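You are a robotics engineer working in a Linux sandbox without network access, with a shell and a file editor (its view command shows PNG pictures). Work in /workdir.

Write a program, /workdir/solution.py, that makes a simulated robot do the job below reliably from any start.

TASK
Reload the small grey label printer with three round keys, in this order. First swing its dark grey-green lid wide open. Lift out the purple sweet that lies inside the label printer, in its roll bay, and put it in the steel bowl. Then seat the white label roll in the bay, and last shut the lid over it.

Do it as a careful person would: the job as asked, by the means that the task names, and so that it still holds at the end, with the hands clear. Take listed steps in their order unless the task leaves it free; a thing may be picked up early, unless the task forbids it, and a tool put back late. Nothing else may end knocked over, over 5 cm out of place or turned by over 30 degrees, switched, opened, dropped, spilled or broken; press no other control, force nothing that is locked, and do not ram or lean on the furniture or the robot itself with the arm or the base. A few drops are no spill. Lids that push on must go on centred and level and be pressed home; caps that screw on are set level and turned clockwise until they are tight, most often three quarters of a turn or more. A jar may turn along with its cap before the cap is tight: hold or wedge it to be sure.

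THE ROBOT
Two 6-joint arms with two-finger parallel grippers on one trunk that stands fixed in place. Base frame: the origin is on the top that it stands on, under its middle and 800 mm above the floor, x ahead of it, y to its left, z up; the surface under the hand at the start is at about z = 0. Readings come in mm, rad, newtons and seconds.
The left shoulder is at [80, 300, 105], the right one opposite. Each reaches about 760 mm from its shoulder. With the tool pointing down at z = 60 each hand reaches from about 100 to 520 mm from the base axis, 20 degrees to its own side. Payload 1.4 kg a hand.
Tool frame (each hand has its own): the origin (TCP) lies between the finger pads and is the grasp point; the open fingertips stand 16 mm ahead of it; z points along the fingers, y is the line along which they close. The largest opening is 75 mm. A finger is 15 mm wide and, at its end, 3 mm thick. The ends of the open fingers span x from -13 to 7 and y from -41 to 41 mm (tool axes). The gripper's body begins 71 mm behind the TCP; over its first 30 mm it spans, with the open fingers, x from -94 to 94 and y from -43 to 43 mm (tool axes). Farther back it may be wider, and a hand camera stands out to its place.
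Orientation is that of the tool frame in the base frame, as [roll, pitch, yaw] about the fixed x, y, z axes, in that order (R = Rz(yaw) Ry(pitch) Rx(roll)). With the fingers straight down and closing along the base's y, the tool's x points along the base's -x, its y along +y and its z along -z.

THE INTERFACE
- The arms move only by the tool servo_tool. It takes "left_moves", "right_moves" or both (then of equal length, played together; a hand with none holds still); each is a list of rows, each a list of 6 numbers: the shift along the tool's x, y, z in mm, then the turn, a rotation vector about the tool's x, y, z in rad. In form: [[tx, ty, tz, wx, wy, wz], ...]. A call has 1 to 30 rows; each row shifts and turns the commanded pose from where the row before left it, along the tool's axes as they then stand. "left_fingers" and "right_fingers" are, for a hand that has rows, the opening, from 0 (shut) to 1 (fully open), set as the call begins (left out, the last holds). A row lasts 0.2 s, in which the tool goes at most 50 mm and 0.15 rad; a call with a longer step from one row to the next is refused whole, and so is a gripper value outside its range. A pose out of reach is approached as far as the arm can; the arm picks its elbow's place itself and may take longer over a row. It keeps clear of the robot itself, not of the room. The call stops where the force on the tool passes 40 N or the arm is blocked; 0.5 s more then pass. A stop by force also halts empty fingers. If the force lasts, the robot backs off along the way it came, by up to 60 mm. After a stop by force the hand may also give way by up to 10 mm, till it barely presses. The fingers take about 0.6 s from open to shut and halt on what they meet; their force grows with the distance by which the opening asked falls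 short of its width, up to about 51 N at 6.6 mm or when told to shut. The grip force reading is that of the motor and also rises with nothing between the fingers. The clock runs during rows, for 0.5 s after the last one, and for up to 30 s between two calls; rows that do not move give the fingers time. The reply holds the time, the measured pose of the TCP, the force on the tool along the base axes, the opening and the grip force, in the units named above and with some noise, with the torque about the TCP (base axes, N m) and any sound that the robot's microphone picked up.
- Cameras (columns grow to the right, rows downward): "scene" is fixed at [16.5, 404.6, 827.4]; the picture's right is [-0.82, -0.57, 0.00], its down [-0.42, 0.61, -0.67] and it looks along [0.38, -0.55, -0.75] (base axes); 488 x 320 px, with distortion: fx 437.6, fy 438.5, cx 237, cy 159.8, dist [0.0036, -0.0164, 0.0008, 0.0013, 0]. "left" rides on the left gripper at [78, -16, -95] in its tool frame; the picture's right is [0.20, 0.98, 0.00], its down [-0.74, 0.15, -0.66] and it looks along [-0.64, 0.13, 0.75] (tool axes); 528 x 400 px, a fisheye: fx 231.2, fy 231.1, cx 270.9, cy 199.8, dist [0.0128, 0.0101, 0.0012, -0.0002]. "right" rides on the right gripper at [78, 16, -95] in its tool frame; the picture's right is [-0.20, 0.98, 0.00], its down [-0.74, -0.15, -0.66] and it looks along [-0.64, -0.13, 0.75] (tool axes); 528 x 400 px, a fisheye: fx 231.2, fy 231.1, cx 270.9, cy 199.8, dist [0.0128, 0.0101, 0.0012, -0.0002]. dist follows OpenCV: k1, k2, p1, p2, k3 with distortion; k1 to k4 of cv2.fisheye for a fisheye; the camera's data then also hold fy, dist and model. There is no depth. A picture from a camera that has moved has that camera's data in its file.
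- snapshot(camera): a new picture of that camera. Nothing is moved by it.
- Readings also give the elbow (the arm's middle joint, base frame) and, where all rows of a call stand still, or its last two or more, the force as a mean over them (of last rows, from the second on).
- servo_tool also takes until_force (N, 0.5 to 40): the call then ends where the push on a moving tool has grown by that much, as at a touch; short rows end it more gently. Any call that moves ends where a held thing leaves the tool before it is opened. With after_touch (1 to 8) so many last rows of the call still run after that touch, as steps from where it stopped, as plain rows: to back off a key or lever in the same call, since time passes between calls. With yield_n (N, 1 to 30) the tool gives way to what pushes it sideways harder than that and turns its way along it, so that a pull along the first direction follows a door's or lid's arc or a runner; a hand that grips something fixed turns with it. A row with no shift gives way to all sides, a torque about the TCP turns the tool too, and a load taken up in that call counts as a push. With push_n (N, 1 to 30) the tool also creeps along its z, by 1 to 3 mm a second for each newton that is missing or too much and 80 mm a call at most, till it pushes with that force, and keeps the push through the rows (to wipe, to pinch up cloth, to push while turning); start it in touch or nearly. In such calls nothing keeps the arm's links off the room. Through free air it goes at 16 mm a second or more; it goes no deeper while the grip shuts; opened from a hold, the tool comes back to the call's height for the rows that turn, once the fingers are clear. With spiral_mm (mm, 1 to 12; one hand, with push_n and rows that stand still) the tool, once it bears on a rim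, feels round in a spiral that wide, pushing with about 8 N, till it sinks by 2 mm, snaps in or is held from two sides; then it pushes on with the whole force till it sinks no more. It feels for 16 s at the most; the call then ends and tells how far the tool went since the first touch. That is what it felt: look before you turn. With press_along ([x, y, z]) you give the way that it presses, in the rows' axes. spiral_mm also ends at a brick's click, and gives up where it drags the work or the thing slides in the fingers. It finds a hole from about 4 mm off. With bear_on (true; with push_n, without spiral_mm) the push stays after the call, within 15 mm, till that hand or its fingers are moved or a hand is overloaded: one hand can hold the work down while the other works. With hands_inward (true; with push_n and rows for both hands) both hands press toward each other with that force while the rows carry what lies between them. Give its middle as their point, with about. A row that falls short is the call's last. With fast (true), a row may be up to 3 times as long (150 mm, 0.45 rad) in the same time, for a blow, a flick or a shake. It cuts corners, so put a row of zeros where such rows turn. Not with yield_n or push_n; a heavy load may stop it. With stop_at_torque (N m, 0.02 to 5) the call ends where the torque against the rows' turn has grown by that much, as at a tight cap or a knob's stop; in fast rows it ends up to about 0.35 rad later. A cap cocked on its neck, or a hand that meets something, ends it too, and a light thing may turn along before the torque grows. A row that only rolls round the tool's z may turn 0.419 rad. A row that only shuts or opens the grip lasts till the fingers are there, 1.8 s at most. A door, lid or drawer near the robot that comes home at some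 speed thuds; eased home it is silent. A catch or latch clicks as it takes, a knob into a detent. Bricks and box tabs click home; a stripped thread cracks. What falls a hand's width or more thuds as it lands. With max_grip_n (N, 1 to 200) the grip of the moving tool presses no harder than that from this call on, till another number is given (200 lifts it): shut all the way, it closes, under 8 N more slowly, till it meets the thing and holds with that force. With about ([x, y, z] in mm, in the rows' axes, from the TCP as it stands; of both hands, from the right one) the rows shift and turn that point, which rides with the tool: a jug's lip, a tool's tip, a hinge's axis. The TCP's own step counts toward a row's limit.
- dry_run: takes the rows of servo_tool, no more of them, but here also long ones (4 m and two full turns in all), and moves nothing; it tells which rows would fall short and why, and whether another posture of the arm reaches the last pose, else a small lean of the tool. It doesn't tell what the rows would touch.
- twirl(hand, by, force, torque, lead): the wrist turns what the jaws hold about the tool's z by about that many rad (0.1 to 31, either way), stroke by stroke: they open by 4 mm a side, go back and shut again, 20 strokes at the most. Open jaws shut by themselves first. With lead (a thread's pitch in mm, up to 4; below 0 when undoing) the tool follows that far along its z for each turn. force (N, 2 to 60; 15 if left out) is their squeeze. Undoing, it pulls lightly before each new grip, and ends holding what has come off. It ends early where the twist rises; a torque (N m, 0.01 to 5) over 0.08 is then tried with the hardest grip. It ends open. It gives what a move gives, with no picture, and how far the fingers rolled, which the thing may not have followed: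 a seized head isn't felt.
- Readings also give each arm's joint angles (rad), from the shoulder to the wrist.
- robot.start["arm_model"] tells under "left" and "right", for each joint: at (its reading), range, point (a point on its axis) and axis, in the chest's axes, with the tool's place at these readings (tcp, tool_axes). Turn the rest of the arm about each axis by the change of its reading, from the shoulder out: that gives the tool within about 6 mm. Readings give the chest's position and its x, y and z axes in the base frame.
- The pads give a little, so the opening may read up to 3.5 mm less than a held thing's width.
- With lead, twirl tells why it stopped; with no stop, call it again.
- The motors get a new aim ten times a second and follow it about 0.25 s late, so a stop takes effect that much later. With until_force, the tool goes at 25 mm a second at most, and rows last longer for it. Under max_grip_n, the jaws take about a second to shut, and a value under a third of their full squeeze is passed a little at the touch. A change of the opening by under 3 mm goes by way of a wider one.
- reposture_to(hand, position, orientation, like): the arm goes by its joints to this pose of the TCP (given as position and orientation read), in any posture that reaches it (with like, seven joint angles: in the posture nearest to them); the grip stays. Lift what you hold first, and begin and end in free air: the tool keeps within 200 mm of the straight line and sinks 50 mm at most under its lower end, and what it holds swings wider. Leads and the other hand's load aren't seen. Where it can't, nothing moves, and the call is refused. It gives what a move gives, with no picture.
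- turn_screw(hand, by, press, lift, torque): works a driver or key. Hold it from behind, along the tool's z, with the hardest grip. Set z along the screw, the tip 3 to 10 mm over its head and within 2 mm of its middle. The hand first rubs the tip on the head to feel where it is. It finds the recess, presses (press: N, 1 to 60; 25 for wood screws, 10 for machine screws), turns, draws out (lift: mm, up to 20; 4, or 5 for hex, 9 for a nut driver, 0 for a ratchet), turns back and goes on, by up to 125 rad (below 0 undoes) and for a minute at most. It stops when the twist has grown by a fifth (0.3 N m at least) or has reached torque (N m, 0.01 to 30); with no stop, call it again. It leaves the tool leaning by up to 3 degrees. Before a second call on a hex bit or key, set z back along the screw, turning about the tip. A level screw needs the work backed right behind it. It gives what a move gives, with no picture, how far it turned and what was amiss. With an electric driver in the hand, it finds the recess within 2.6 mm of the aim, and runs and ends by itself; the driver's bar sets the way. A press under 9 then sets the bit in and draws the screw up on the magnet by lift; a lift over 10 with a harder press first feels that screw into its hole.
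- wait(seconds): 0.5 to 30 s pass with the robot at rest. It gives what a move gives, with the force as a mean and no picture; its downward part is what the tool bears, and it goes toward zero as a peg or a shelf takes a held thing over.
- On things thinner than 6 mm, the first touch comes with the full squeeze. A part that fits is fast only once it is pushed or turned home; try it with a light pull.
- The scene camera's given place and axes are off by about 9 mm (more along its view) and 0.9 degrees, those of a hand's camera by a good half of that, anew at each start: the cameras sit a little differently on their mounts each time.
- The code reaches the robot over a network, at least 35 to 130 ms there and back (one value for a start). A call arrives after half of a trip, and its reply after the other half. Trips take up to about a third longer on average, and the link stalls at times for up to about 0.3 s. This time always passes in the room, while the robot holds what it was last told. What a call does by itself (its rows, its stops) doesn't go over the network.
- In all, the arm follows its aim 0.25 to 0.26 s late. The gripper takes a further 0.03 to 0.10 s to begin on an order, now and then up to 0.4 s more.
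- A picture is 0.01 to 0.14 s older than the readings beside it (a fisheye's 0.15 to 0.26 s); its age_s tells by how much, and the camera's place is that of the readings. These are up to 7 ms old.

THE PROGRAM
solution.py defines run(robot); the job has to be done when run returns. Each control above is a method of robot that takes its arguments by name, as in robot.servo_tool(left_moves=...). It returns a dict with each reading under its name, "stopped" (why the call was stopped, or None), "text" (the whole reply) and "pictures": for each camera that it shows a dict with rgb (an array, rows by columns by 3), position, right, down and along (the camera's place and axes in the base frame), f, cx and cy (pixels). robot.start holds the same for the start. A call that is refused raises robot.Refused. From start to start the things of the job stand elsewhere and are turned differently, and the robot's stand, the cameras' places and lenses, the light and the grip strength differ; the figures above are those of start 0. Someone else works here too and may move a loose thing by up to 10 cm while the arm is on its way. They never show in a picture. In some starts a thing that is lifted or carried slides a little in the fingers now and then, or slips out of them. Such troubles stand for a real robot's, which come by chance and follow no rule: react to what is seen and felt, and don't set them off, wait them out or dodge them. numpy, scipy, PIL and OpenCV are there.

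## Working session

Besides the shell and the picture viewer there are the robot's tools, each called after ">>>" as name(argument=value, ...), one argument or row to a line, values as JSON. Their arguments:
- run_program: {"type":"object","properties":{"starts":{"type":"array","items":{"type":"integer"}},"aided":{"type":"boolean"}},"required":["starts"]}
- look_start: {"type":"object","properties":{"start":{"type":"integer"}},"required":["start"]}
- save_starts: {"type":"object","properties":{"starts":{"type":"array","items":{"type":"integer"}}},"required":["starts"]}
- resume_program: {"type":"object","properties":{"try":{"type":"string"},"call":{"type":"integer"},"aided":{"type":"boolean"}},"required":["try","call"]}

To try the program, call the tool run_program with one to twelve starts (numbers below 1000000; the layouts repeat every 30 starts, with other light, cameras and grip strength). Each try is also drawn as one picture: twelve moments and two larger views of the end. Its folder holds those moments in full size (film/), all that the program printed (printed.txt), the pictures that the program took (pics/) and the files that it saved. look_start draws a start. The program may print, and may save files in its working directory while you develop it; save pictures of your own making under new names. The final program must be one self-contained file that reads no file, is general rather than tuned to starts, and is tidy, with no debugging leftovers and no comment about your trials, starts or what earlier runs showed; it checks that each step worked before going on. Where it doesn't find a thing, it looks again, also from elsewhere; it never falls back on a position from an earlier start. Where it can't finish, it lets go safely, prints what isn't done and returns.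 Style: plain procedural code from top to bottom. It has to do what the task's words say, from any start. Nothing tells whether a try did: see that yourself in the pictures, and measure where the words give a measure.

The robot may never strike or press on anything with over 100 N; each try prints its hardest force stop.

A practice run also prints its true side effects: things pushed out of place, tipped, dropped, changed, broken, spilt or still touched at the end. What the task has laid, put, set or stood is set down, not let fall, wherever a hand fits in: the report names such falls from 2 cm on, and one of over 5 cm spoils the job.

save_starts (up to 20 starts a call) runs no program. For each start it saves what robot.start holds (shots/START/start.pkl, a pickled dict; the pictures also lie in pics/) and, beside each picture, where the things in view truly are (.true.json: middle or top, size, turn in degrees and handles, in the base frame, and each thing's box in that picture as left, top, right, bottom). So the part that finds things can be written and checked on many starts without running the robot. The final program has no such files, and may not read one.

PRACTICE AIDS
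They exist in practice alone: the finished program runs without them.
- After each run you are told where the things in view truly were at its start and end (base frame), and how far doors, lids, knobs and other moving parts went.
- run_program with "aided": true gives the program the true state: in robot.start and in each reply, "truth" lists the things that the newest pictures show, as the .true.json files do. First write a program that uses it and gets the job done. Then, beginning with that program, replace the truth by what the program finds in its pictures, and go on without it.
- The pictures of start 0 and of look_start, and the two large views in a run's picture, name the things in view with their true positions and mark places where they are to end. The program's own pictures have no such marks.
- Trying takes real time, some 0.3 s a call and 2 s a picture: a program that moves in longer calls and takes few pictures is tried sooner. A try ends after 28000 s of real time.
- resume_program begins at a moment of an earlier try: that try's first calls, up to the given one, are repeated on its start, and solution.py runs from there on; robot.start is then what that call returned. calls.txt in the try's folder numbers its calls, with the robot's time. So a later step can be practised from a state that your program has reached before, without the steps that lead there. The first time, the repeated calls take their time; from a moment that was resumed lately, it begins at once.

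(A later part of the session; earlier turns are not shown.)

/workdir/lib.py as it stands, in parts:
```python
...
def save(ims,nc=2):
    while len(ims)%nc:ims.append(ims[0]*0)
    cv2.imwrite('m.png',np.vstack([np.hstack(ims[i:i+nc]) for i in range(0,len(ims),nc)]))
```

```bash
cd /workdir && cmp solution.py final_v3.py && python3 lint.py; cat seat2.py; cat pm.py; ls; ls tries 2>/dev/null | tail -30
```

```text
1577 lines
import sys,glob,json,numpy as np
from PIL import Image,ImageDraw
ds=[d for p in sys.argv[1:] for d in sorted(glob.glob('runs/'+p+'*'))]
W,H=396,300;nc=4
M=Image.new('RGB',(W*nc,H*((len(ds)+nc-1)//nc)))
for i,d in enumerate(ds):
    pick=None
    for f in sorted(glob.glob(d+'/pics/*.png')):
        if 'scene' in f:continue
        j=json.load(open(f[:-4]+'.json'));p=np.array(j['position']);a=np.array(j['along'])
        if p[2]<215 and a[2]<-0.25 and -330<p[1]<100 and p[0]<300:pick=f
    im=Image.open(pick).convert('RGB').crop((102,20,102+330,270)).resize((W,H),Image.LANCZOS)
    ImageDraw.Draw(im).text((4,4),d.split('_')[-1]+' '+pick.split('/')[-1],fill=(255,0,0))
    M.paste(im,((i%nc)*W,(i//nc)*H))
M.save('m.png')
import sys,glob
from PIL import Image,ImageDraw
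d=glob.glob('runs/'+sys.argv[1])[0]+'/pics/';a,b=int(sys.argv[2]),int(sys.argv[3])
fs=[f for f in sorted(glob.glob(d+'*.png')) if a<=int(f.split('/')[-1][:3])<=b]
nc=4;W,H=396,300
M=Image.new('RGB',(W*nc,H*((len(fs)+nc-1)//nc)))
for i,f in enumerate(fs):
    im=Image.open(f).convert('RGB').resize((W,H))
    ImageDraw.Draw(im).text((4,4),f.split('/')[-1],fill=(255,0,0))
    M.paste(im,((i%nc)*W,(i//nc)*H))
M.save('m.png');print(len(fs))
D.pkl
V.pkl
__pycache__
ba.py
ba2.py
cordcases.pkl
crop.py
dev
e1.py
e2.py
e3.py
e4.py
ed.py
ev.py
evroll.py
final_v1.py
final_v2.py
final_v3.py
gap.py
lg.sh
lib.py
lint.py
m.png
m0.png
m1.png
m2.png
mk.sh
mont.py
o1.txt
o2.txt
pics
pm.py
reg.py
reg2.py
runs
seat.py
seat2.py
shots
solution.py
src
src_bak1
src_bak2
src_bak3
src_bak4
src_bak5
src_bak6
src_bak7
start0
summ.py
t.py
t1.py
t10.py
t11.py
t12.py
t13.py
t14.py
t15.py
t16.py
t17.py
t2.py
t20.py
t21.py
t22.py
t23.py
t24.py
t25.py
t26.py
t3.py
t4.py
t5.py
t6.py
t7.py
t8.py
t9.py
z.png
z.py
z2.png
```

```bash
cd /workdir && for d in runs/040_* runs/041_*; do echo "== $d $(wc -l < $d/calls.txt)"; cat $d/printed.txt | tail -8; ls $d/pics/*.png | tail -8 | xargs -n1 basename | tr '\n' ' '; echo; done
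```

```text
== runs/040_start3030 130
Done: the sweet is in the bowl, the roll is seated and the lid is shut.
106_right.png 110_right.png 115_right.png 125_right.png 128_right.png 134_right.png 140_right.png 153_right.png 
== runs/040_start3031 138
Done: the sweet is in the bowl, the roll is seated and the lid is shut.
106_right.png 117_right.png 121_right.png 124_right.png 133_right.png 139_right.png 144_right.png 163_right.png 
== runs/040_start3032 127
Done: the sweet is in the bowl, the roll is seated and the lid is shut.
097_right.png 102_right.png 107_right.png 116_right.png 120_right.png 129_right.png 135_right.png 152_right.png 
== runs/040_start3033 125
Done: the sweet is in the bowl, the roll is seated and the lid is shut.
099_right.png 103_right.png 108_right.png 118_right.png 122_right.png 129_right.png 135_right.png 149_right.png 
== runs/040_start3034 139
Done: the sweet is in the bowl, the roll is seated and the lid is shut.
116_right.png 120_right.png 127_right.png 133_right.png 138_right.png 145_right.png 149_right.png 164_right.png 
== runs/040_start3035 123
Done: the sweet is in the bowl, the roll is seated and the lid is shut.
098_right.png 102_right.png 107_right.png 116_right.png 119_right.png 126_right.png 132_right.png 147_right.png 
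== runs/040_start3036 127
Done: the sweet is in the bowl, the roll is seated and the lid is shut.
096_right.png 100_right.png 105_right.png 117_right.png 121_right.png 130_right.png 136_right.png 150_right.png 
== runs/040_start3037 129
Done: the sweet is in the bowl, the roll is seated and the lid is shut.
096_right.png 100_right.png 105_right.png 120_right.png 123_right.png 130_right.png 136_right.png 153_right.png 
== runs/040_start3038 133
Done: the sweet is in the bowl, the roll is seated and the lid is shut.
109_right.png 113_right.png 118_right.png 129_right.png 132_right.png 139_right.png 145_right.png 157_right.png 
== runs/040_start3039 134
Done: the sweet is in the bowl, the roll is seated and the lid is shut.
103_right.png 108_right.png 118_right.png 122_right.png 130_right.png 136_right.png 141_right.png 158_right.png 
== runs/041_start3040 130
Done: the sweet is in the bowl, the roll is seated and the lid is shut.
098_right.png 103_right.png 112_right.png 115_right.png 124_right.png 131_right.png 136_right.png 155_right.png 
== runs/041_start3041 228
Done: the sweet is in the bowl, the roll is seated and the lid is shut.
142_right.png 146_right.png 215_right.png 225_right.png 229_right.png 236_right.png 242_right.png 257_right.png 
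== runs/041_start3042 135
Done: the sweet is in the bowl, the roll is seated and the lid is shut.
105_right.png 109_right.png 114_right.png 126_right.png 130_right.png 138_right.png 144_right.png 158_right.png 
== runs/041_start3043 162
Done: the sweet is in the bowl, the roll is seated and the lid is shut.
143_right.png 147_right.png 152_right.png 161_right.png 165_right.png 172_right.png 178_right.png 191_right.png 
== runs/041_start3044 155
Done: the sweet is in the bowl, the roll is seated and the lid is shut.
131_right.png 135_right.png 140_right.png 152_right.png 155_right.png 164_right.png 170_right.png 183_right.png 
== runs/041_start3045 148
Done: the sweet is in the bowl, the roll is seated and the lid is shut.
126_right.png 130_right.png 135_right.png 144_right.png 148_right.png 156_right.png 162_right.png 175_right.png 
== runs/041_start3047 123
Done: the sweet is in the bowl, the roll is seated and the lid is shut.
096_right.png 100_right.png 105_right.png 116_right.png 120_right.png 129_right.png 135_right.png 149_right.png 
== runs/041_start3048 149
Done: the sweet is in the bowl, the roll is seated and the lid is shut.
124_right.png 127_right.png 132_right.png 144_right.png 147_right.png 155_right.png 161_right.png 174_right.png 
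== runs/041_start3052 159
Done: the sweet is in the bowl, the roll is seated and the lid is shut.
101_right.png 104_right.png 142_right.png 153_right.png 156_right.png 163_right.png 169_right.png 182_right.png 
== runs/041_start3054 121
Done: the sweet is in the bowl, the roll is seated and the lid is shut.
094_right.png 098_right.png 103_right.png 113_right.png 117_right.png 125_right.png 132_right.png 145_right.png 
== runs/041_start3059 150
Done: the sweet is in the bowl, the roll is seated and the lid is shut.
128_right.png 131_right.png 136_right.png 147_right.png 150_right.png 158_right.png 164_right.png 177_right.png 
== runs/041_start3079 124
Done: the sweet is in the bowl, the roll is seated and the lid is shut.
099_right.png 103_right.png 108_right.png 119_right.png 122_right.png 129_right.png 135_right.png 147_right.png 
```

```bash
cd /workdir && sed -n 1150,1577p solution.py
```

```text
# ---------------------------------------------------------------- picking up

def go_to_best(hand, choices, opening, plenty):
    """Of (cost, way) pairs, travel to the first pose of the way with the most room that can be followed."""
    ranked = []
    for cost, way in choices:
        between = [nudge(end, gap(start, end) / 3) for start, end in zip(way, way[1:])]
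        space = hand_room(hand, way + between, opening)
        if space > 1:
            ranked.append((cost - min(space, plenty), len(ranked), way))
    tried, gripped = 0, width(hand)
    for _, _, way in sorted(ranked):
        if tried < 80 and holds(hand, gripped) and reach_margin(hand, way) > 0.04:
            tried += 1
            inward = pose(rotation(Z_AXIS, bearing(hand, way[-1][:3, 3])) @ (-7, 0, -3)) @ way[-1]
            if travel(hand, way[0], [*way[1:], inward], 25 if len(state.load[hand]) else 40):
                return way
    return None


def approach(hand, thing, find, ways, opening):
    """Go to where the best way to a thing begins, and return that way, set right by a new look; or None."""
    use(hand)
    set_fingers(hand, opening)
    for _ in range(4):
        way = go_to_best(hand, ways(hand, thing), opening, 12)
        if way is None:
            return None
        view = take_view(hand)
        if on_printer(thing.middle):
            doubt_printer(1, 0.5)
            see_printer(view)
        seen, before = find(view), thing_frame(thing)
        if seen is None or np.linalg.norm(seen.middle - thing.middle) > 30:
            return None
        thing.middle, thing.yaw, thing.view = seen.middle, thing.yaw + wrapped(seen.yaw - thing.yaw, 180), view
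        change = gap(thing_frame(thing), before)
        if np.linalg.norm(change[:3]) < 8 and abs(change[5]) < 6:
            return [thing_frame(thing) @ inverse(before) @ tool for tool in way]
    return None


def pick_up(hand, thing, way, size, force):
    """Grip a thing at the end of this way and lift it. Returns its pose in the tool's frame, or None."""
    (above, grasp), opening = way, width(hand)
    near = backed(grasp, 28)
    if slide(hand, [above, near]) and settle(hand, near) and slide(hand, [grasp], 8):
        settle(hand, grasp, 1.2, 1, 4)
        set_fingers(hand, 0, force)
        if size - 4 < width(hand) < size + 6:
            held = inverse(tool_now(hand)) @ thing_frame(thing)
            held[1, 3] = 0
            state.origin[hand] = grasp
            state.load[hand] = apply(held, list(product((-30, 0, 30), (-size / 2, size / 2), (-size / 2, size / 2))))
            if not slide(hand, [backed(grasp, 5, 12), backed(grasp, 60, 15)], 10):
                slide(hand, [above], 10)
            if holds(hand, size):
                return held
    let_go(hand, opening)
    slide(hand, [above])
    return None


def put_back(hand):
    """Set down what the hand holds where it was taken."""
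    origin = state.origin[hand]
    if origin is not None and width(hand) > 12 and travel(hand, backed(origin, 60, 15), step=25):
        slide(hand, [backed(origin, 5, 12), origin], 8)
        let_go(hand, width(hand) + 12)
        slide(hand, [backed(origin, 70)])


def holds(hand, size):
    return width(hand) > size - 8


def let_go(hand, opening):
    set_fingers(hand, opening)
    state.load[hand], state.origin[hand] = np.zeros((0, 3)), None


def on_printer(point):
    x, y, _ = apply(inverse(printer_frame()), point)
    return abs(x) < 62 and abs(y) < 112


# ---------------------------------------------------------------- the sweet

def locate_bowl(hints=()):
    looks = [(state.bowl_hand, point + (0, 0, 40), 190, 0) for point in hints]
    for distance, hand in product((450, 330), HANDS):
        looks += [(hand, point, 190, 0) for point in sweep_points(hand, (distance,), (15, 40, 0), 40)]
    bowl = confirmed(find_bowl, looks, 50, 130, 0.25)
    if bowl is None:
        raise Stuck("the bowl wasn't found")
    state.bowl = bowl.middle


def locate_sweet(hand, lost_at):
    """Look into the bay, under the place of a loss, into the bowl and all around.
    The wrist is rolled for the bowl, so that the camera sees over its rim."""
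    bay = apply(printer_frame(), (0, BAY_MIDDLE, 50))
    front = wrapped(state.estimate[32] + 90 - bearing(hand, bay))
    into_bay = [(hand, bay, 115, np.clip(front + turn, -60, 60)) for turn in (0, 30)]
    under = [(hand, lost_at * (1, 1, 0), 170, 0)] if lost_at is not None else []
    into_bowl = [(hand, state.bowl + (0, 0, 10), 160, 90 * side, -lean * side, (0, 15))
                 for lean, side in product((25, 35), (1, -1))]
    around = [(hand, point, 170, 0) for point in sweep_points(hand, (350, 220, 450), (30, 55, 5, 80), 0)]
    looks = into_bay[:1] + under + into_bowl + into_bay[1:] + around
    return next(sightings(find_sweet, looks), (hand, None))[1]


def hidden(hand, tool, sweet):
    """Whether the printer or the bowl would hide a sweet on the table from the hand's camera."""
    ends = apply(thing_frame(sweet), [(along, 0, 8) for along in (-15, 15)])
    sights = np.linspace(ends, (tool @ MOUNT[hand])[:3, 3], 25)
    return not on_printer(sweet.middle) and room(sights.reshape(-1, 3)) < 4


def bowl_overlap(points):
    """How far the bowl would have to give way for these points to be well outside it."""
    low = points[points[:, 2] < BOWL_HEIGHT + 8]
    wall = np.interp(low[:, 2], BOWL_WALL[:, 1], BOWL_WALL[:, 0]) + 8
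    return np.max(wall - np.linalg.norm(low[:, :2] - state.bowl[:2], axis=1), initial=0)


def sweet_ways(hand, sweet):
    """Ways to pinch the sweet across its width, or on the table from end to end too, each with a cost.
    Its edges are thin, so the pinch has to be square and deep; the fingertips keep off the ribs."""
    choices, flips = [], range(0, 360, 180 if on_printer(sweet.middle) else 90)
    tips = [(x, side * ((SWEET_WIDTH + SWEET_PLAY) / 2 + 3), z) for x, z in ((-13, 8), (-7, TIP), (0, TIP), (7.5, TIP))
            for side in (-1, 1)]
    swept = np.vstack([hand_points(hand, width(hand)) - Z_AXIS * back for back in (0, 25, 50)])
    for flip, skew, ahead, tilt, lean in product(flips, range(-15, 16, 5), (1, 3, 5), range(5, 45, 3), (0, -8, 8)):
        yaw = sweet.yaw + flip + skew
        if abs(wrapped(yaw - bearing(hand, sweet.middle))) < 110:
            tip = sweet.middle + rotation(Z_AXIS, yaw)[:, 0] * ahead
            tip[2] = max(2, tip[2] - 6.5) + 7 * np.sin(np.radians(tilt))
            grasp = backed(pose(tip, pointing(yaw, tilt, lean)), TIP)
            above, overlap = backed(grasp, 70), bowl_overlap(apply(grasp, swept))
            to_ribs = min(box_room(apply(inverse(printer_frame()) @ grasp, tips), *rib) for rib in RIBS)
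            cost = abs(skew) / 5 + abs(ahead - 4) / 2 + 2 * abs(lean) + abs(tilt - 22) / 10 + 3 * max(0, 4 - to_ribs)
            if overlap < 32:
                choices.append((cost + flip % 180 / 30 + 2 * overlap + 10 * hidden(hand, above, sweet), [above, grasp]))
    return choices


def in_bowl(sweet):
    return np.linalg.norm((sweet.middle - state.bowl)[:2]) < BOWL_RADIUS - 25


def bowl_ways(hand, held):
    """Ways to lay the sweet, nearly flat, on the middle of the bowl's floor."""
    choices = []
    upright = rotation(Z_AXIS, -heading(-held[0, :3])) @ held[:3, :3].T
    for turn, tilt in product((0, -20, 20, -40, 40), range(-5, 46, 5)):
        axes = rotation(Z_AXIS, bearing(hand, state.bowl) + turn) @ rotation(Y_AXIS, -tilt) @ upright
        middle = np.r_[state.bowl[:2], BOWL_FLOOR + SWEET_HEIGHT / 2 + 4 + abs(tilt) / 3 + state.bowl[2] / 2]
        place = pose(middle - axes @ held[:3, 3], axes)
        choices.append((abs(turn) / 20 + abs(tilt) / 4, [backed(place, 40, 60), place]))
    return choices


def put_in_bowl(hand, held, size):
    for _ in range(4):
        way = go_to_best(hand, bowl_ways(hand, held), size, 15)
        if not holds(hand, size):
            return False
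        bowl = None if way is None else find_bowl(take_view(hand))
        if bowl is None or np.linalg.norm(bowl.middle - state.bowl) > 18:
            locate_bowl([state.bowl])
            continue
        above, place = (pose((bowl.middle - state.bowl) * (1, 1, 0.5)) @ tool for tool in way)
        near, state.bowl = backed(place, 0, 15), bowl.middle
        if slide(hand, [above, near]) and settle(hand, near, 1.5) and slide(hand, [place], 5):
            let_go(hand, size + 2 * SWEET_PLAY)
            slide(hand, [near, above])
            return True
        slide(hand, [above])
    if holds(hand, size):
        raise Stuck("the bowl can't be reached")
    return False


def carry_sweet(hand, sweet):
    """Whether the sweet got picked up and set down in the bowl."""
    def find_again(view):
        return sweet if hidden(hand, tool_now(hand), sweet) else find_sweet(view)

    opening = SWEET_PLAY + (SWEET_WIDTH if on_printer(sweet.middle) else SWEET_LENGTH)
    way = approach(hand, sweet, find_again, sweet_ways, opening)
    if way is None:
        return False
    size = SWEET_WIDTH if abs(wrapped(heading(way[-1][:3, 1]) - sweet.yaw, 180)) > 45 else SWEET_LENGTH
    held = pick_up(hand, sweet, way, size, 18)
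    return held is not None and put_in_bowl(hand, held, size)


def move_sweet():
    hand, placed = state.bowl_hand, False
    sweet = locate_sweet(hand, None)
    for _ in range(8):
        if sweet is None or in_bowl(sweet):
            break
        placed = carry_sweet(hand, sweet)
        sweet = find_sweet(take_view(hand)) if placed else None
        if sweet is None:
            lost_at = tool_now(hand)[:3, 3]
            let_go(hand, FULL_OPENING)
            locate_bowl([state.bowl])
            sweet = locate_sweet(hand, lost_at)
    if sweet is None and placed:
        print("The sweet was set down in the bowl; it shows neither there nor anywhere else.")
    elif sweet is None:
        raise Stuck("the sweet wasn't found")
    elif not in_bowl(sweet):
        raise Stuck("the sweet can't be carried")
    elif not placed:
        print("The sweet is in the bowl, but it fell in and wasn't set down.")


# ---------------------------------------------------------------- the roll

def locate_roll(hints):
    looks = [(hands_for(point)[0], point * (1, 1, 0), 150, 0) for point in hints]
    hands = sorted(HANDS, key=lambda hand: hand == state.bowl_hand)
    for hand, distance in product(hands, (230, 370)):
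        looks += [(hand, point, 165, 0) for point in sweep_points(hand, (distance,), (35, 75, 0), 0)]
    for hand, distance in product(hands, (300, 200, 400, 500)):
        looks += [(hand, point, 125, 15 * SIDE[hand]) for point in sweep_points(hand, (distance,), (20, 55, 0, 90), 0)]
    return confirmed(find_roll, looks, 0, 100, 0.3)


def outreach(hand, tools, roll):
    """How far the hand reaches low into the unknown space beyond the roll, out at the robot's side."""
    body = np.vstack([apply(tool, hand_points(hand, ROLL_OPENING)) for tool in tools])
    limit = max(SIDE[hand] * roll.middle[1] + 45, state.aside - 20)
    return max(0, np.minimum(SIDE[hand] * body[:, 1] - limit, 125 - body[:, 2]).max())


def roll_ways(hand, roll):
    """Ways to grip the roll across its axis, each with a cost."""
    choices = []
    for flip, tilt, lean in product((0, 180), range(-10, 40, 5), range(-30, 31, 10)):
        if abs(wrapped(roll.yaw + flip - bearing(hand, roll.middle))) < 115:
            grasp = backed(pose(roll.middle, pointing(roll.yaw + flip, tilt, lean)), 6.5)
            cost = abs(tilt - 15) / 5 + max(0, 5 - tilt) + abs(lean) / 6 + outreach(hand, [grasp], roll) / 2
            choices.append((cost, [backed(grasp, 70), grasp]))
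    return choices


def freeing_ways(hand, roll):
    """Ways to come down off the roll's freer end, clear of the cord over it, to slide in and grip that end,
    and to draw the roll out from under the cord. The fingers push the cord aside as little as they can."""
    choices, body, places = [], hand_points(hand, FREEING_OPENING), cord_pixels(roll.view)
    cord_points = np.vstack([at_height(roll.view, places, 2 * ROLL_RADIUS + rise) for rise in (2, 12, 22)])
    grip, off_end = X_AXIS * (ROLL_LENGTH / 2 - 6), X_AXIS * (ROLL_LENGTH / 2 + 13)
    for end in (0, 180) if len(places) else ():
        frame = thing_frame(roll) @ pose(turn=rotation(Z_AXIS, end))
        cord = apply(inverse(frame), cord_points) * (1, 1, 0)
        cord = cord[np.linalg.norm(cord, axis=1) < np.linalg.norm(cord, axis=1).min() + 50]
        normal = np.r_[np.linalg.eigh(np.cov(cord[:, :2].T))[1][:, 0], 0]
        normal *= np.sign(normal[0])
        covered, edge = np.percentile(cord @ normal, (50, 98))
        draw = normal * (edge + 25 + np.abs(normal) @ (ROLL_LENGTH / 2, ROLL_RADIUS, 0))
        if room(apply(frame, [draw + (along, 0, 10) for along in (-30, 0, 30)])) < ROLL_RADIUS + 9:
            continue
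        for yaw, tilt, lean in product((0, 180), range(-10, 50, 5), range(-20, 21, 10)):
            tool = backed(pose(turn=pointing(yaw, tilt, lean)), 9.5)
            points = apply(tool, body)
            overlap = edge - (points[(points[:, 2] > 10) & (points[:, 2] < 45)] @ normal).min()
            entry = off_end + normal * max(0, overlap + 5 - normal @ off_end)
            stations = entry + (0, 0, 70), entry, off_end, grip, grip + draw, grip + draw + (0, 0, 70)
            way = [frame @ pose(station) @ tool for station in stations]
            push = max(0, overlap - normal @ grip)
            if hand_room(hand, way, FREEING_OPENING) > 8:
                choices.append((covered / 5 + (push + outreach(hand, way, roll)) / 2 + abs(lean) / 10, way))
    return choices


def free_roll(hand, roll):
    """Draw the roll out from under the cord. False if the hand didn't get there."""
    way = approach(hand, roll, find_roll, freeing_ways, FREEING_OPENING)
    if way is None:
        return False
    above, entry, off_end, grasp, drawn, clear = way
    near, way_out = backed(entry, 0, 25), [above]
    if slide(hand, [above, near]) and settle(hand, near):
        way_out = [off_end, entry, above]
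        if slide(hand, [entry, off_end, grasp], 6):
            settle(hand, grasp, 1.2, 1, 4)
            set_fingers(hand, 0, 25)
            if holds(hand, 2 * ROLL_RADIUS):
                slide(hand, [backed(grasp, 0, 2), backed(drawn, 0, 2), drawn], 5)
                way_out = [drawn, clear]
            set_fingers(hand, FREEING_OPENING)
    slide(hand, way_out, 10)
    return True


def in_bay(roll):
    x, y, z = apply(inverse(printer_frame()), roll.middle)
    return (abs(x) < 25 and abs(y - BAY_MIDDLE) < 9 and abs(z - BAY_FLOOR - ROLL_RADIUS) < 6
            and abs(wrapped(roll.yaw - state.estimate[32], 180)) < 12)


def bay_ways(held):
    """Ways to lower the roll, level and across the printer, between the bay's ribs."""
    choices = []
    level = np.degrees(np.arctan(held[2, 0] / -held[0, 0]))
    for yaw, extra, swing, lean in product((0, 180), (0, 4, 8, 12, 16, 20), (0, 10, 20), (0, -8, 8)):
        way = []
        for rise, tilt in ((70, extra + swing), (35, extra + swing / 2), (0.5 + extra / 2, extra)):
            axes = pointing(yaw, level + tilt, lean)
            middle = np.array([0, BAY_MIDDLE, BAY_FLOOR + ROLL_RADIUS + rise])
            way.append(printer_frame() @ pose(middle - axes @ held[:3, 3], axes))
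        choices.append((extra + swing / 5 + abs(lean) / 4, way))
    return choices


def put_in_bay(hand, held):
    for _ in range(5):
        way = go_to_best(hand, bay_ways(held), 54, 12)
        if not holds(hand, 2 * ROLL_RADIUS):
            return False
        view, before, was_held = take_view(hand), printer_frame(), held
        doubt_printer(1, 0.5)
        if not see_printer(view) or way is None:
            way = None
            look_at_printer(hand, [state.lid, 0])
        if state.lid < LID_OPEN:
            put_back(hand)
            break
        held = roll_in_hand(view, held)
        moved = np.r_[gap(printer_frame(), before), gap(held, was_held)]
        if way is not None and np.abs(moved).max() < 4:
            above, lower, seat = (printer_frame() @ inverse(before) @ tool for tool in way)
            if slide(hand, [above, lower], 10) and settle(hand, lower) and slide(hand, [seat], 6):
                let_go(hand, 54)
                state.seated = True
                slide(hand, [lower, above])
                return True
            slide(hand, [lower, above])
    if holds(hand, 2 * ROLL_RADIUS):
        raise Stuck("the bay can't be reached")
    return False


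def seat_roll():
    roll, misses = locate_roll([]), 0
    for _ in range(12):
        if roll is None:
            raise Stuck("the roll wasn't found")
        if in_bay(roll):
            return
        open_lid()
        hand, placed = hands_for(roll.middle)[misses % 3 == 2], False
        way = None if under_cord(roll) else approach(hand, roll, find_roll, roll_ways, ROLL_OPENING)
        if under_cord(roll):
            misses += not free_roll(hand, roll)
        elif way is None:
            misses += 1
        else:
            held = pick_up(hand, roll, way, 2 * ROLL_RADIUS, 25)
            placed = held is not None and put_in_bay(hand, held)
        hints = [tool_now(hand)[:3, 3], roll.middle]
        roll = find_roll(take_view(hand)) if placed else None
        if roll is None or not in_bay(roll):
            let_go(hand, FULL_OPENING)
            look_at_printer(hand, [state.lid, 0])
            roll = locate_roll(hints)
    if roll is None or not in_bay(roll):
        raise Stuck("the roll can't be seated")


# ---------------------------------------------------------------- the job

def begin(robot):
    state.robot, state.reply = robot, robot.start
    state.arms = {hand: arm_model(robot.start, hand) for hand in HANDS}
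    state.aside = state.arms["left"].points[0][1]
    state.estimate, state.doubt = np.zeros(33), np.diag(np.array(ARM_DOUBT * 2 + [0] * 3) ** 2)
    state.command = {hand: read_tool(hand) for hand in HANDS}
    state.lead = {hand: np.zeros(6) for hand in HANDS}
    state.load = {hand: np.zeros((0, 3)) for hand in HANDS}
    state.origin = {hand: None for hand in HANDS}
    state.lid = state.bowl = state.bowl_hand = state.busy = None
    state.seated = False


def survey():
    for hand in HANDS:
        park(hand)
    state.busy = find_printer()
    calibrate(state.busy)
    others = [hand for hand in HANDS if hand != state.busy]
    locate_bowl()
    state.bowl_hand = hands_for(state.bowl)[0]
    use(others[0])
    calibrate(others[0])


def withdraw(hand):
    """Leave the hand empty and clear of everything."""
    put_back(hand)
    if state.origin[hand] is None and width(hand) < 12:
        set_fingers(hand, 30)
    park(hand)


def run(robot):
    begin(robot)
    steps = [("find the printer and the bowl", survey), ("open the lid", open_lid),
             ("put the sweet in the bowl", move_sweet), ("seat the roll", seat_roll), ("shut the lid", shut_lid)]
    try:
        while steps:
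            steps[0][1]()
            steps.pop(0)
        print("Done: the sweet is in the bowl, the roll is seated and the lid is shut.")
    except (Stuck, robot.Refused) as reason:
        print(f"Stopped: {reason}. Not done: {'; '.join(name for name, _ in steps)}.")
    for hand in sorted(HANDS, key=lambda hand: hand != state.busy):
        try:
            withdraw(hand)
        except robot.Refused as reason:
            print(f"The {hand} hand can't withdraw: {reason}")
```

```bash
cd /workdir && cat > seat3.py <<'E'
import sys,glob,json,numpy as np
from PIL import Image,ImageDraw
picks={'040_start3031':133,'040_start3034':138,'040_start3039':130,'041_start3040':124,'041_start3041':229,'041_start3042':130,'041_start3043':165,'041_start3044':155,'041_start3045':148,'041_start3047':120,'041_start3048':147,'041_start3052':156,'041_start3054':117,'041_start3059':150,'041_start3079':122}
W,H=396,300;nc=4
M=Image.new('RGB',(W*nc,H*((len(picks)+nc-1)//nc)))
for i,(d,n) in enumerate(picks.items()):
    f=glob.glob(f'runs/{d}/pics/{n:03d}_*.png')[0]
    im=Image.open(f).convert('RGB').crop((102,20,102+330,270)).resize((W,H),Image.LANCZOS)
    ImageDraw.Draw(im).text((4,4),d.split('_')[-1]+' '+f.split('/')[-1],fill=(255,0,0))
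    M.paste(im,((i%nc)*W,(i//nc)*H))
M.save('m.png')
E
python3 seat3.py
```

```text
(no output)
```

View /workdir/m.png

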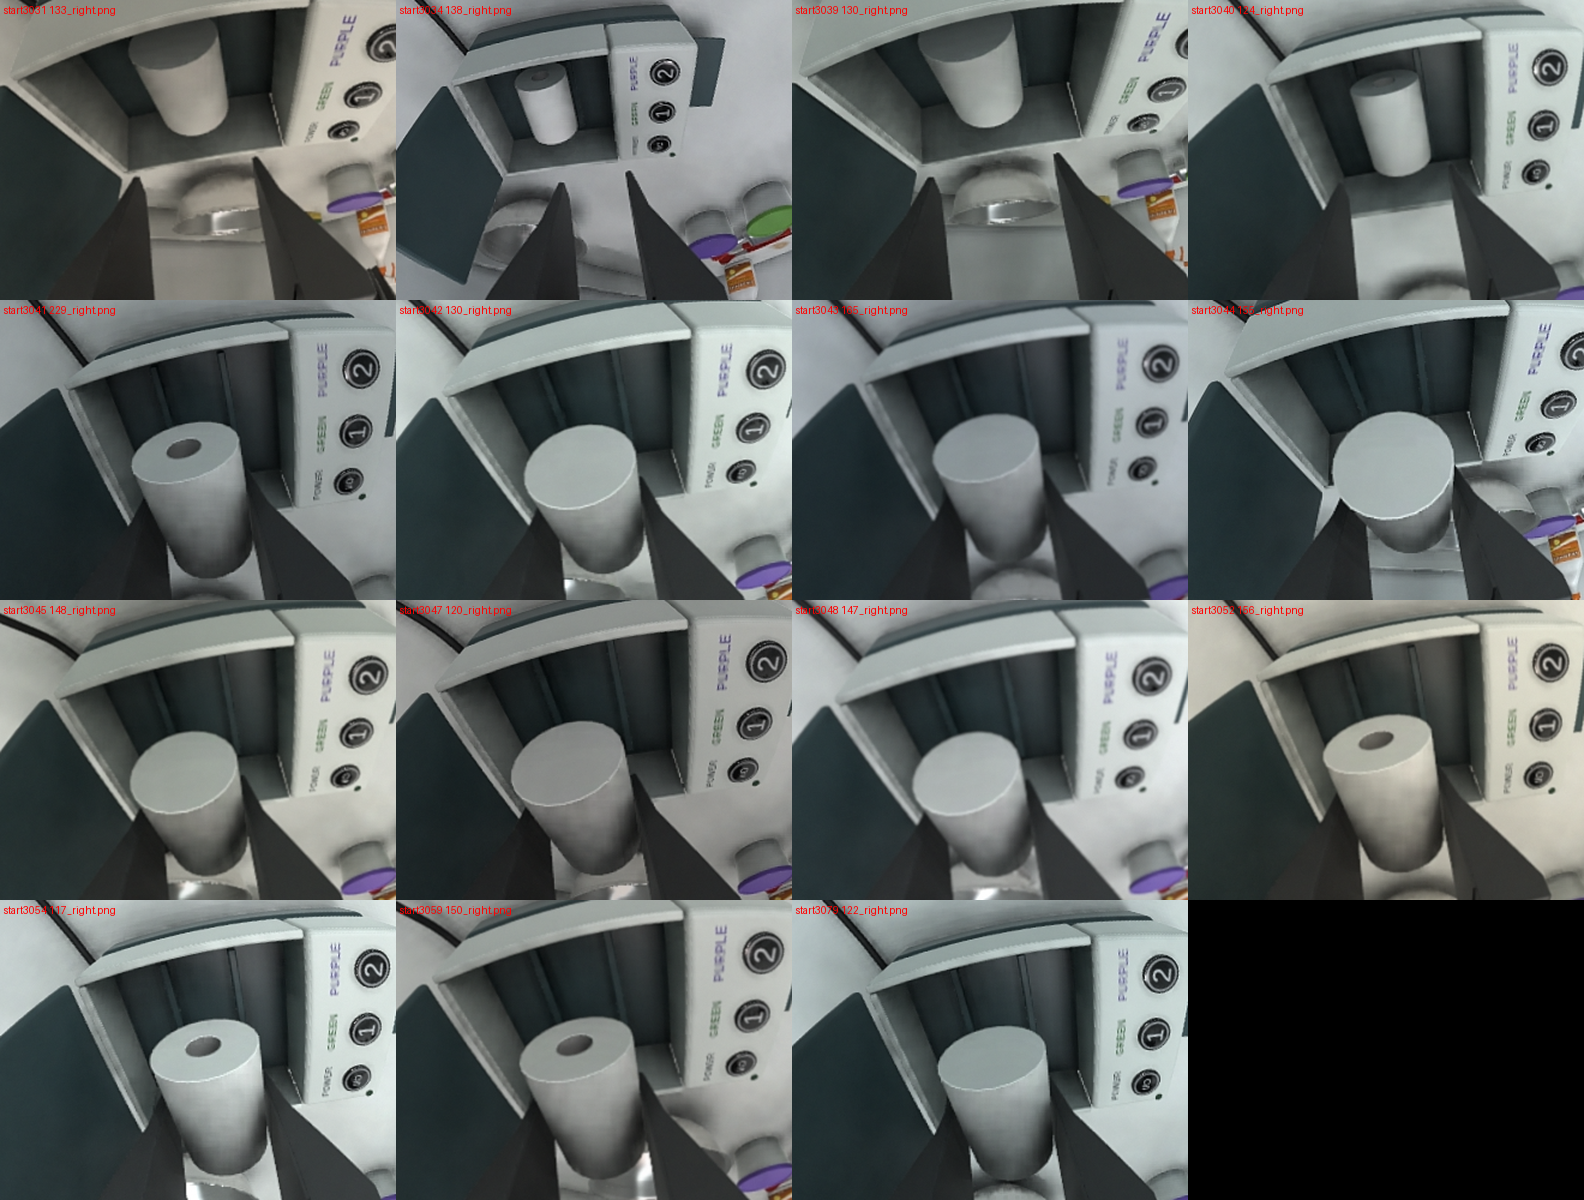

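```bash
cd /workdir && sed -i "s/^picks=.*/picks={'041_start3041':236,'041_start3042':138,'041_start3043':172,'041_start3044':164,'041_start3045':156,'041_start3047':129,'041_start3048':155,'041_start3052':163,'041_start3054':125,'041_start3059':158,'041_start3079':129}/" seat3.py && python3 seat3.py
```

```text
(no output)
```

View /workdir/m.png

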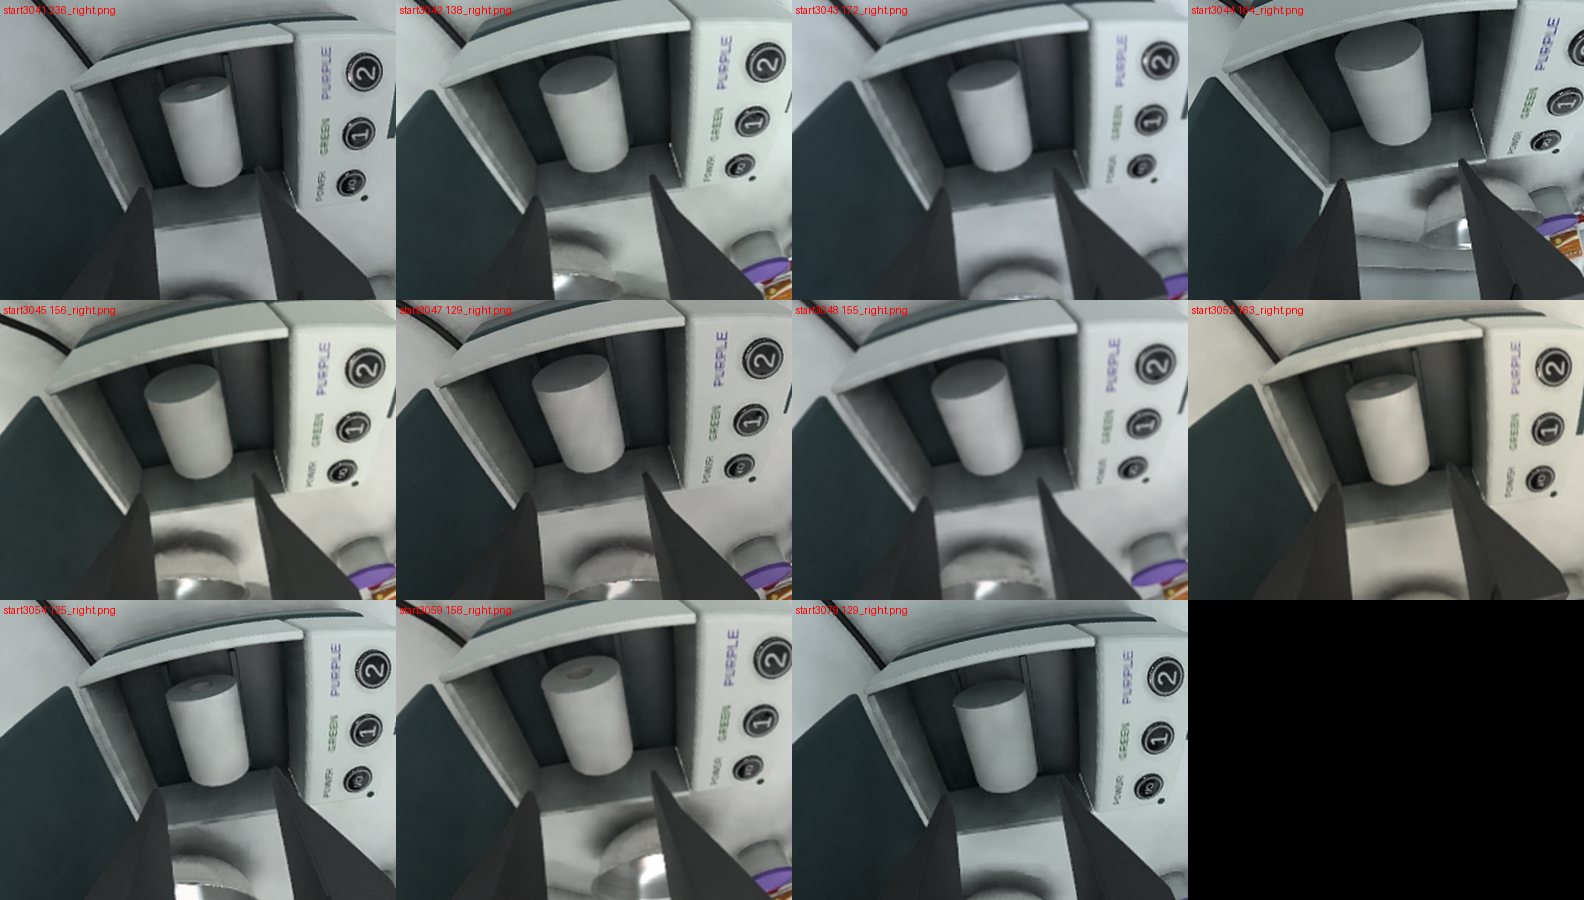

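```bash
cd /workdir && head -5 runs/041_start3043/calls.txt | cut -c1-250; ls runs/041_start3043; for d in runs/040_* runs/041_*; do echo "$d grips: $(grep -c max_grip $d/calls.txt)  leaves: $(grep -ci -E 'left the|slip|thud|leaves' $d/calls.txt)"; done; python3 pm.py 041_start3043 105 166
```

```text
1 0.1 s dry_run
2 2.4 s servo_tool
3 2.5 s dry_run
4 4.7 s servo_tool
5 4.8 s dry_run
calls.txt
film
film.png
pics
printed.txt
solution.py
runs/040_start3030 grips: 0  leaves: 0
runs/040_start3031 grips: 0  leaves: 0
runs/040_start3032 grips: 0  leaves: 0
runs/040_start3033 grips: 0  leaves: 0
runs/040_start3034 grips: 0  leaves: 0
runs/040_start3035 grips: 0  leaves: 0
runs/040_start3036 grips: 0  leaves: 0
runs/040_start3037 grips: 0  leaves: 0
runs/040_start3038 grips: 0  leaves: 0
runs/040_start3039 grips: 0  leaves: 0
runs/041_start3040 grips: 0  leaves: 0
runs/041_start3041 grips: 0  leaves: 0
runs/041_start3042 grips: 0  leaves: 0
runs/041_start3043 grips: 0  leaves: 0
runs/041_start3044 grips: 0  leaves: 0
runs/041_start3045 grips: 0  leaves: 0
runs/041_start3047 grips: 0  leaves: 0
runs/041_start3048 grips: 0  leaves: 0
runs/041_start3052 grips: 0  leaves: 0
runs/041_start3054 grips: 0  leaves: 0
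runs/041_start3059 grips: 0  leaves: 0
runs/041_start3079 grips: 0  leaves: 0
12
```

View /workdir/m.png

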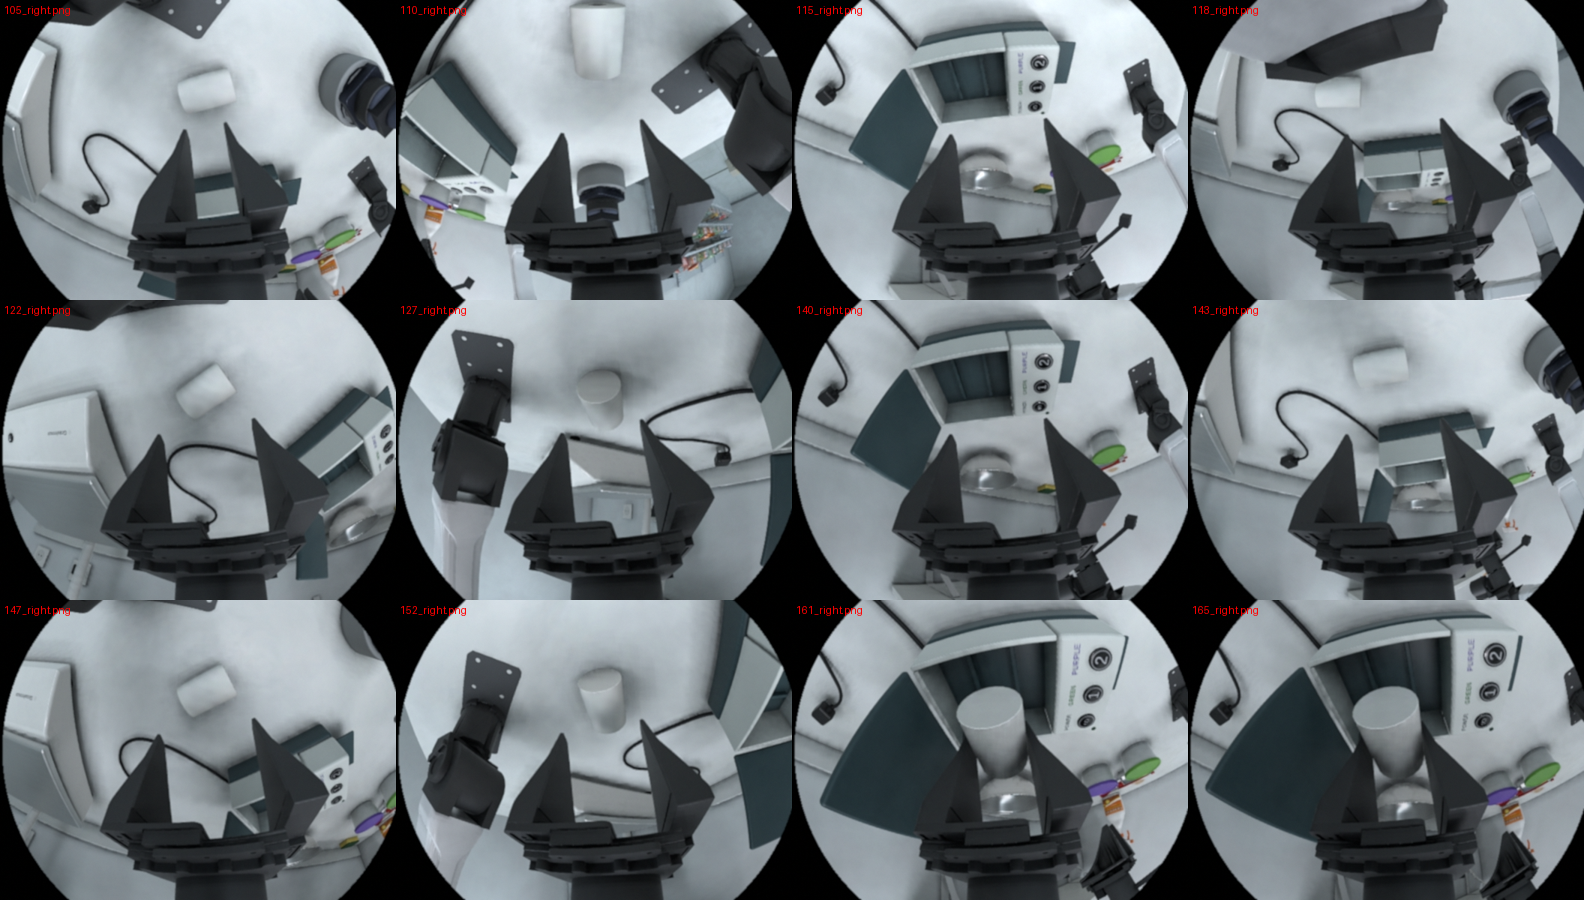

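```bash
cd /workdir && sed -n 98,145p runs/041_start3043/calls.txt | tr '\n' ';'; echo; cat runs/041_start3043/printed.txt; python3 pm.py 041_start3041 60 230
```

```text
98 185.3 s servo_tool;99 185.4 s snapshot;100 192.4 s servo_tool;101 193.4 s dry_run;102 198.4 s servo_tool;103 198.5 s snapshot;104 205.7 s servo_tool;105 206.5 s servo_tool;106 207.9 s servo_tool;107 210.9 s servo_tool;108 213.1 s servo_tool;109 214.4 s dry_run;110 216.7 s servo_tool;111 218.1 s servo_tool;112 218.3 s dry_run;113 222.3 s servo_tool;114 222.5 s snapshot;115 223.4 s dry_run;116 226.0 s servo_tool;117 226.1 s snapshot;118 231.3 s dry_run;119 233.3 s servo_tool;120 233.4 s snapshot;121 240.9 s servo_tool;122 242.4 s dry_run;123 246.8 s servo_tool;124 246.9 s snapshot;125 254.8 s servo_tool;126 256.2 s servo_tool;127 257.0 s servo_tool;128 260.0 s servo_tool;129 262.2 s servo_tool;130 263.6 s dry_run;131 269.4 s servo_tool;132 269.4 s snapshot;133 276.8 s dry_run;134 278.0 s servo_tool;135 278.1 s snapshot;136 285.4 s servo_tool;137 286.2 s servo_tool;138 288.0 s servo_tool;139 289.7 s servo_tool;140 291.5 s servo_tool;141 291.6 s snapshot;142 296.1 s servo_tool;143 297.0 s dry_run;144 303.8 s servo_tool;145 307.0 s servo_tool;
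Done: the sweet is in the bowl, the roll is seated and the lid is shut.
22
```

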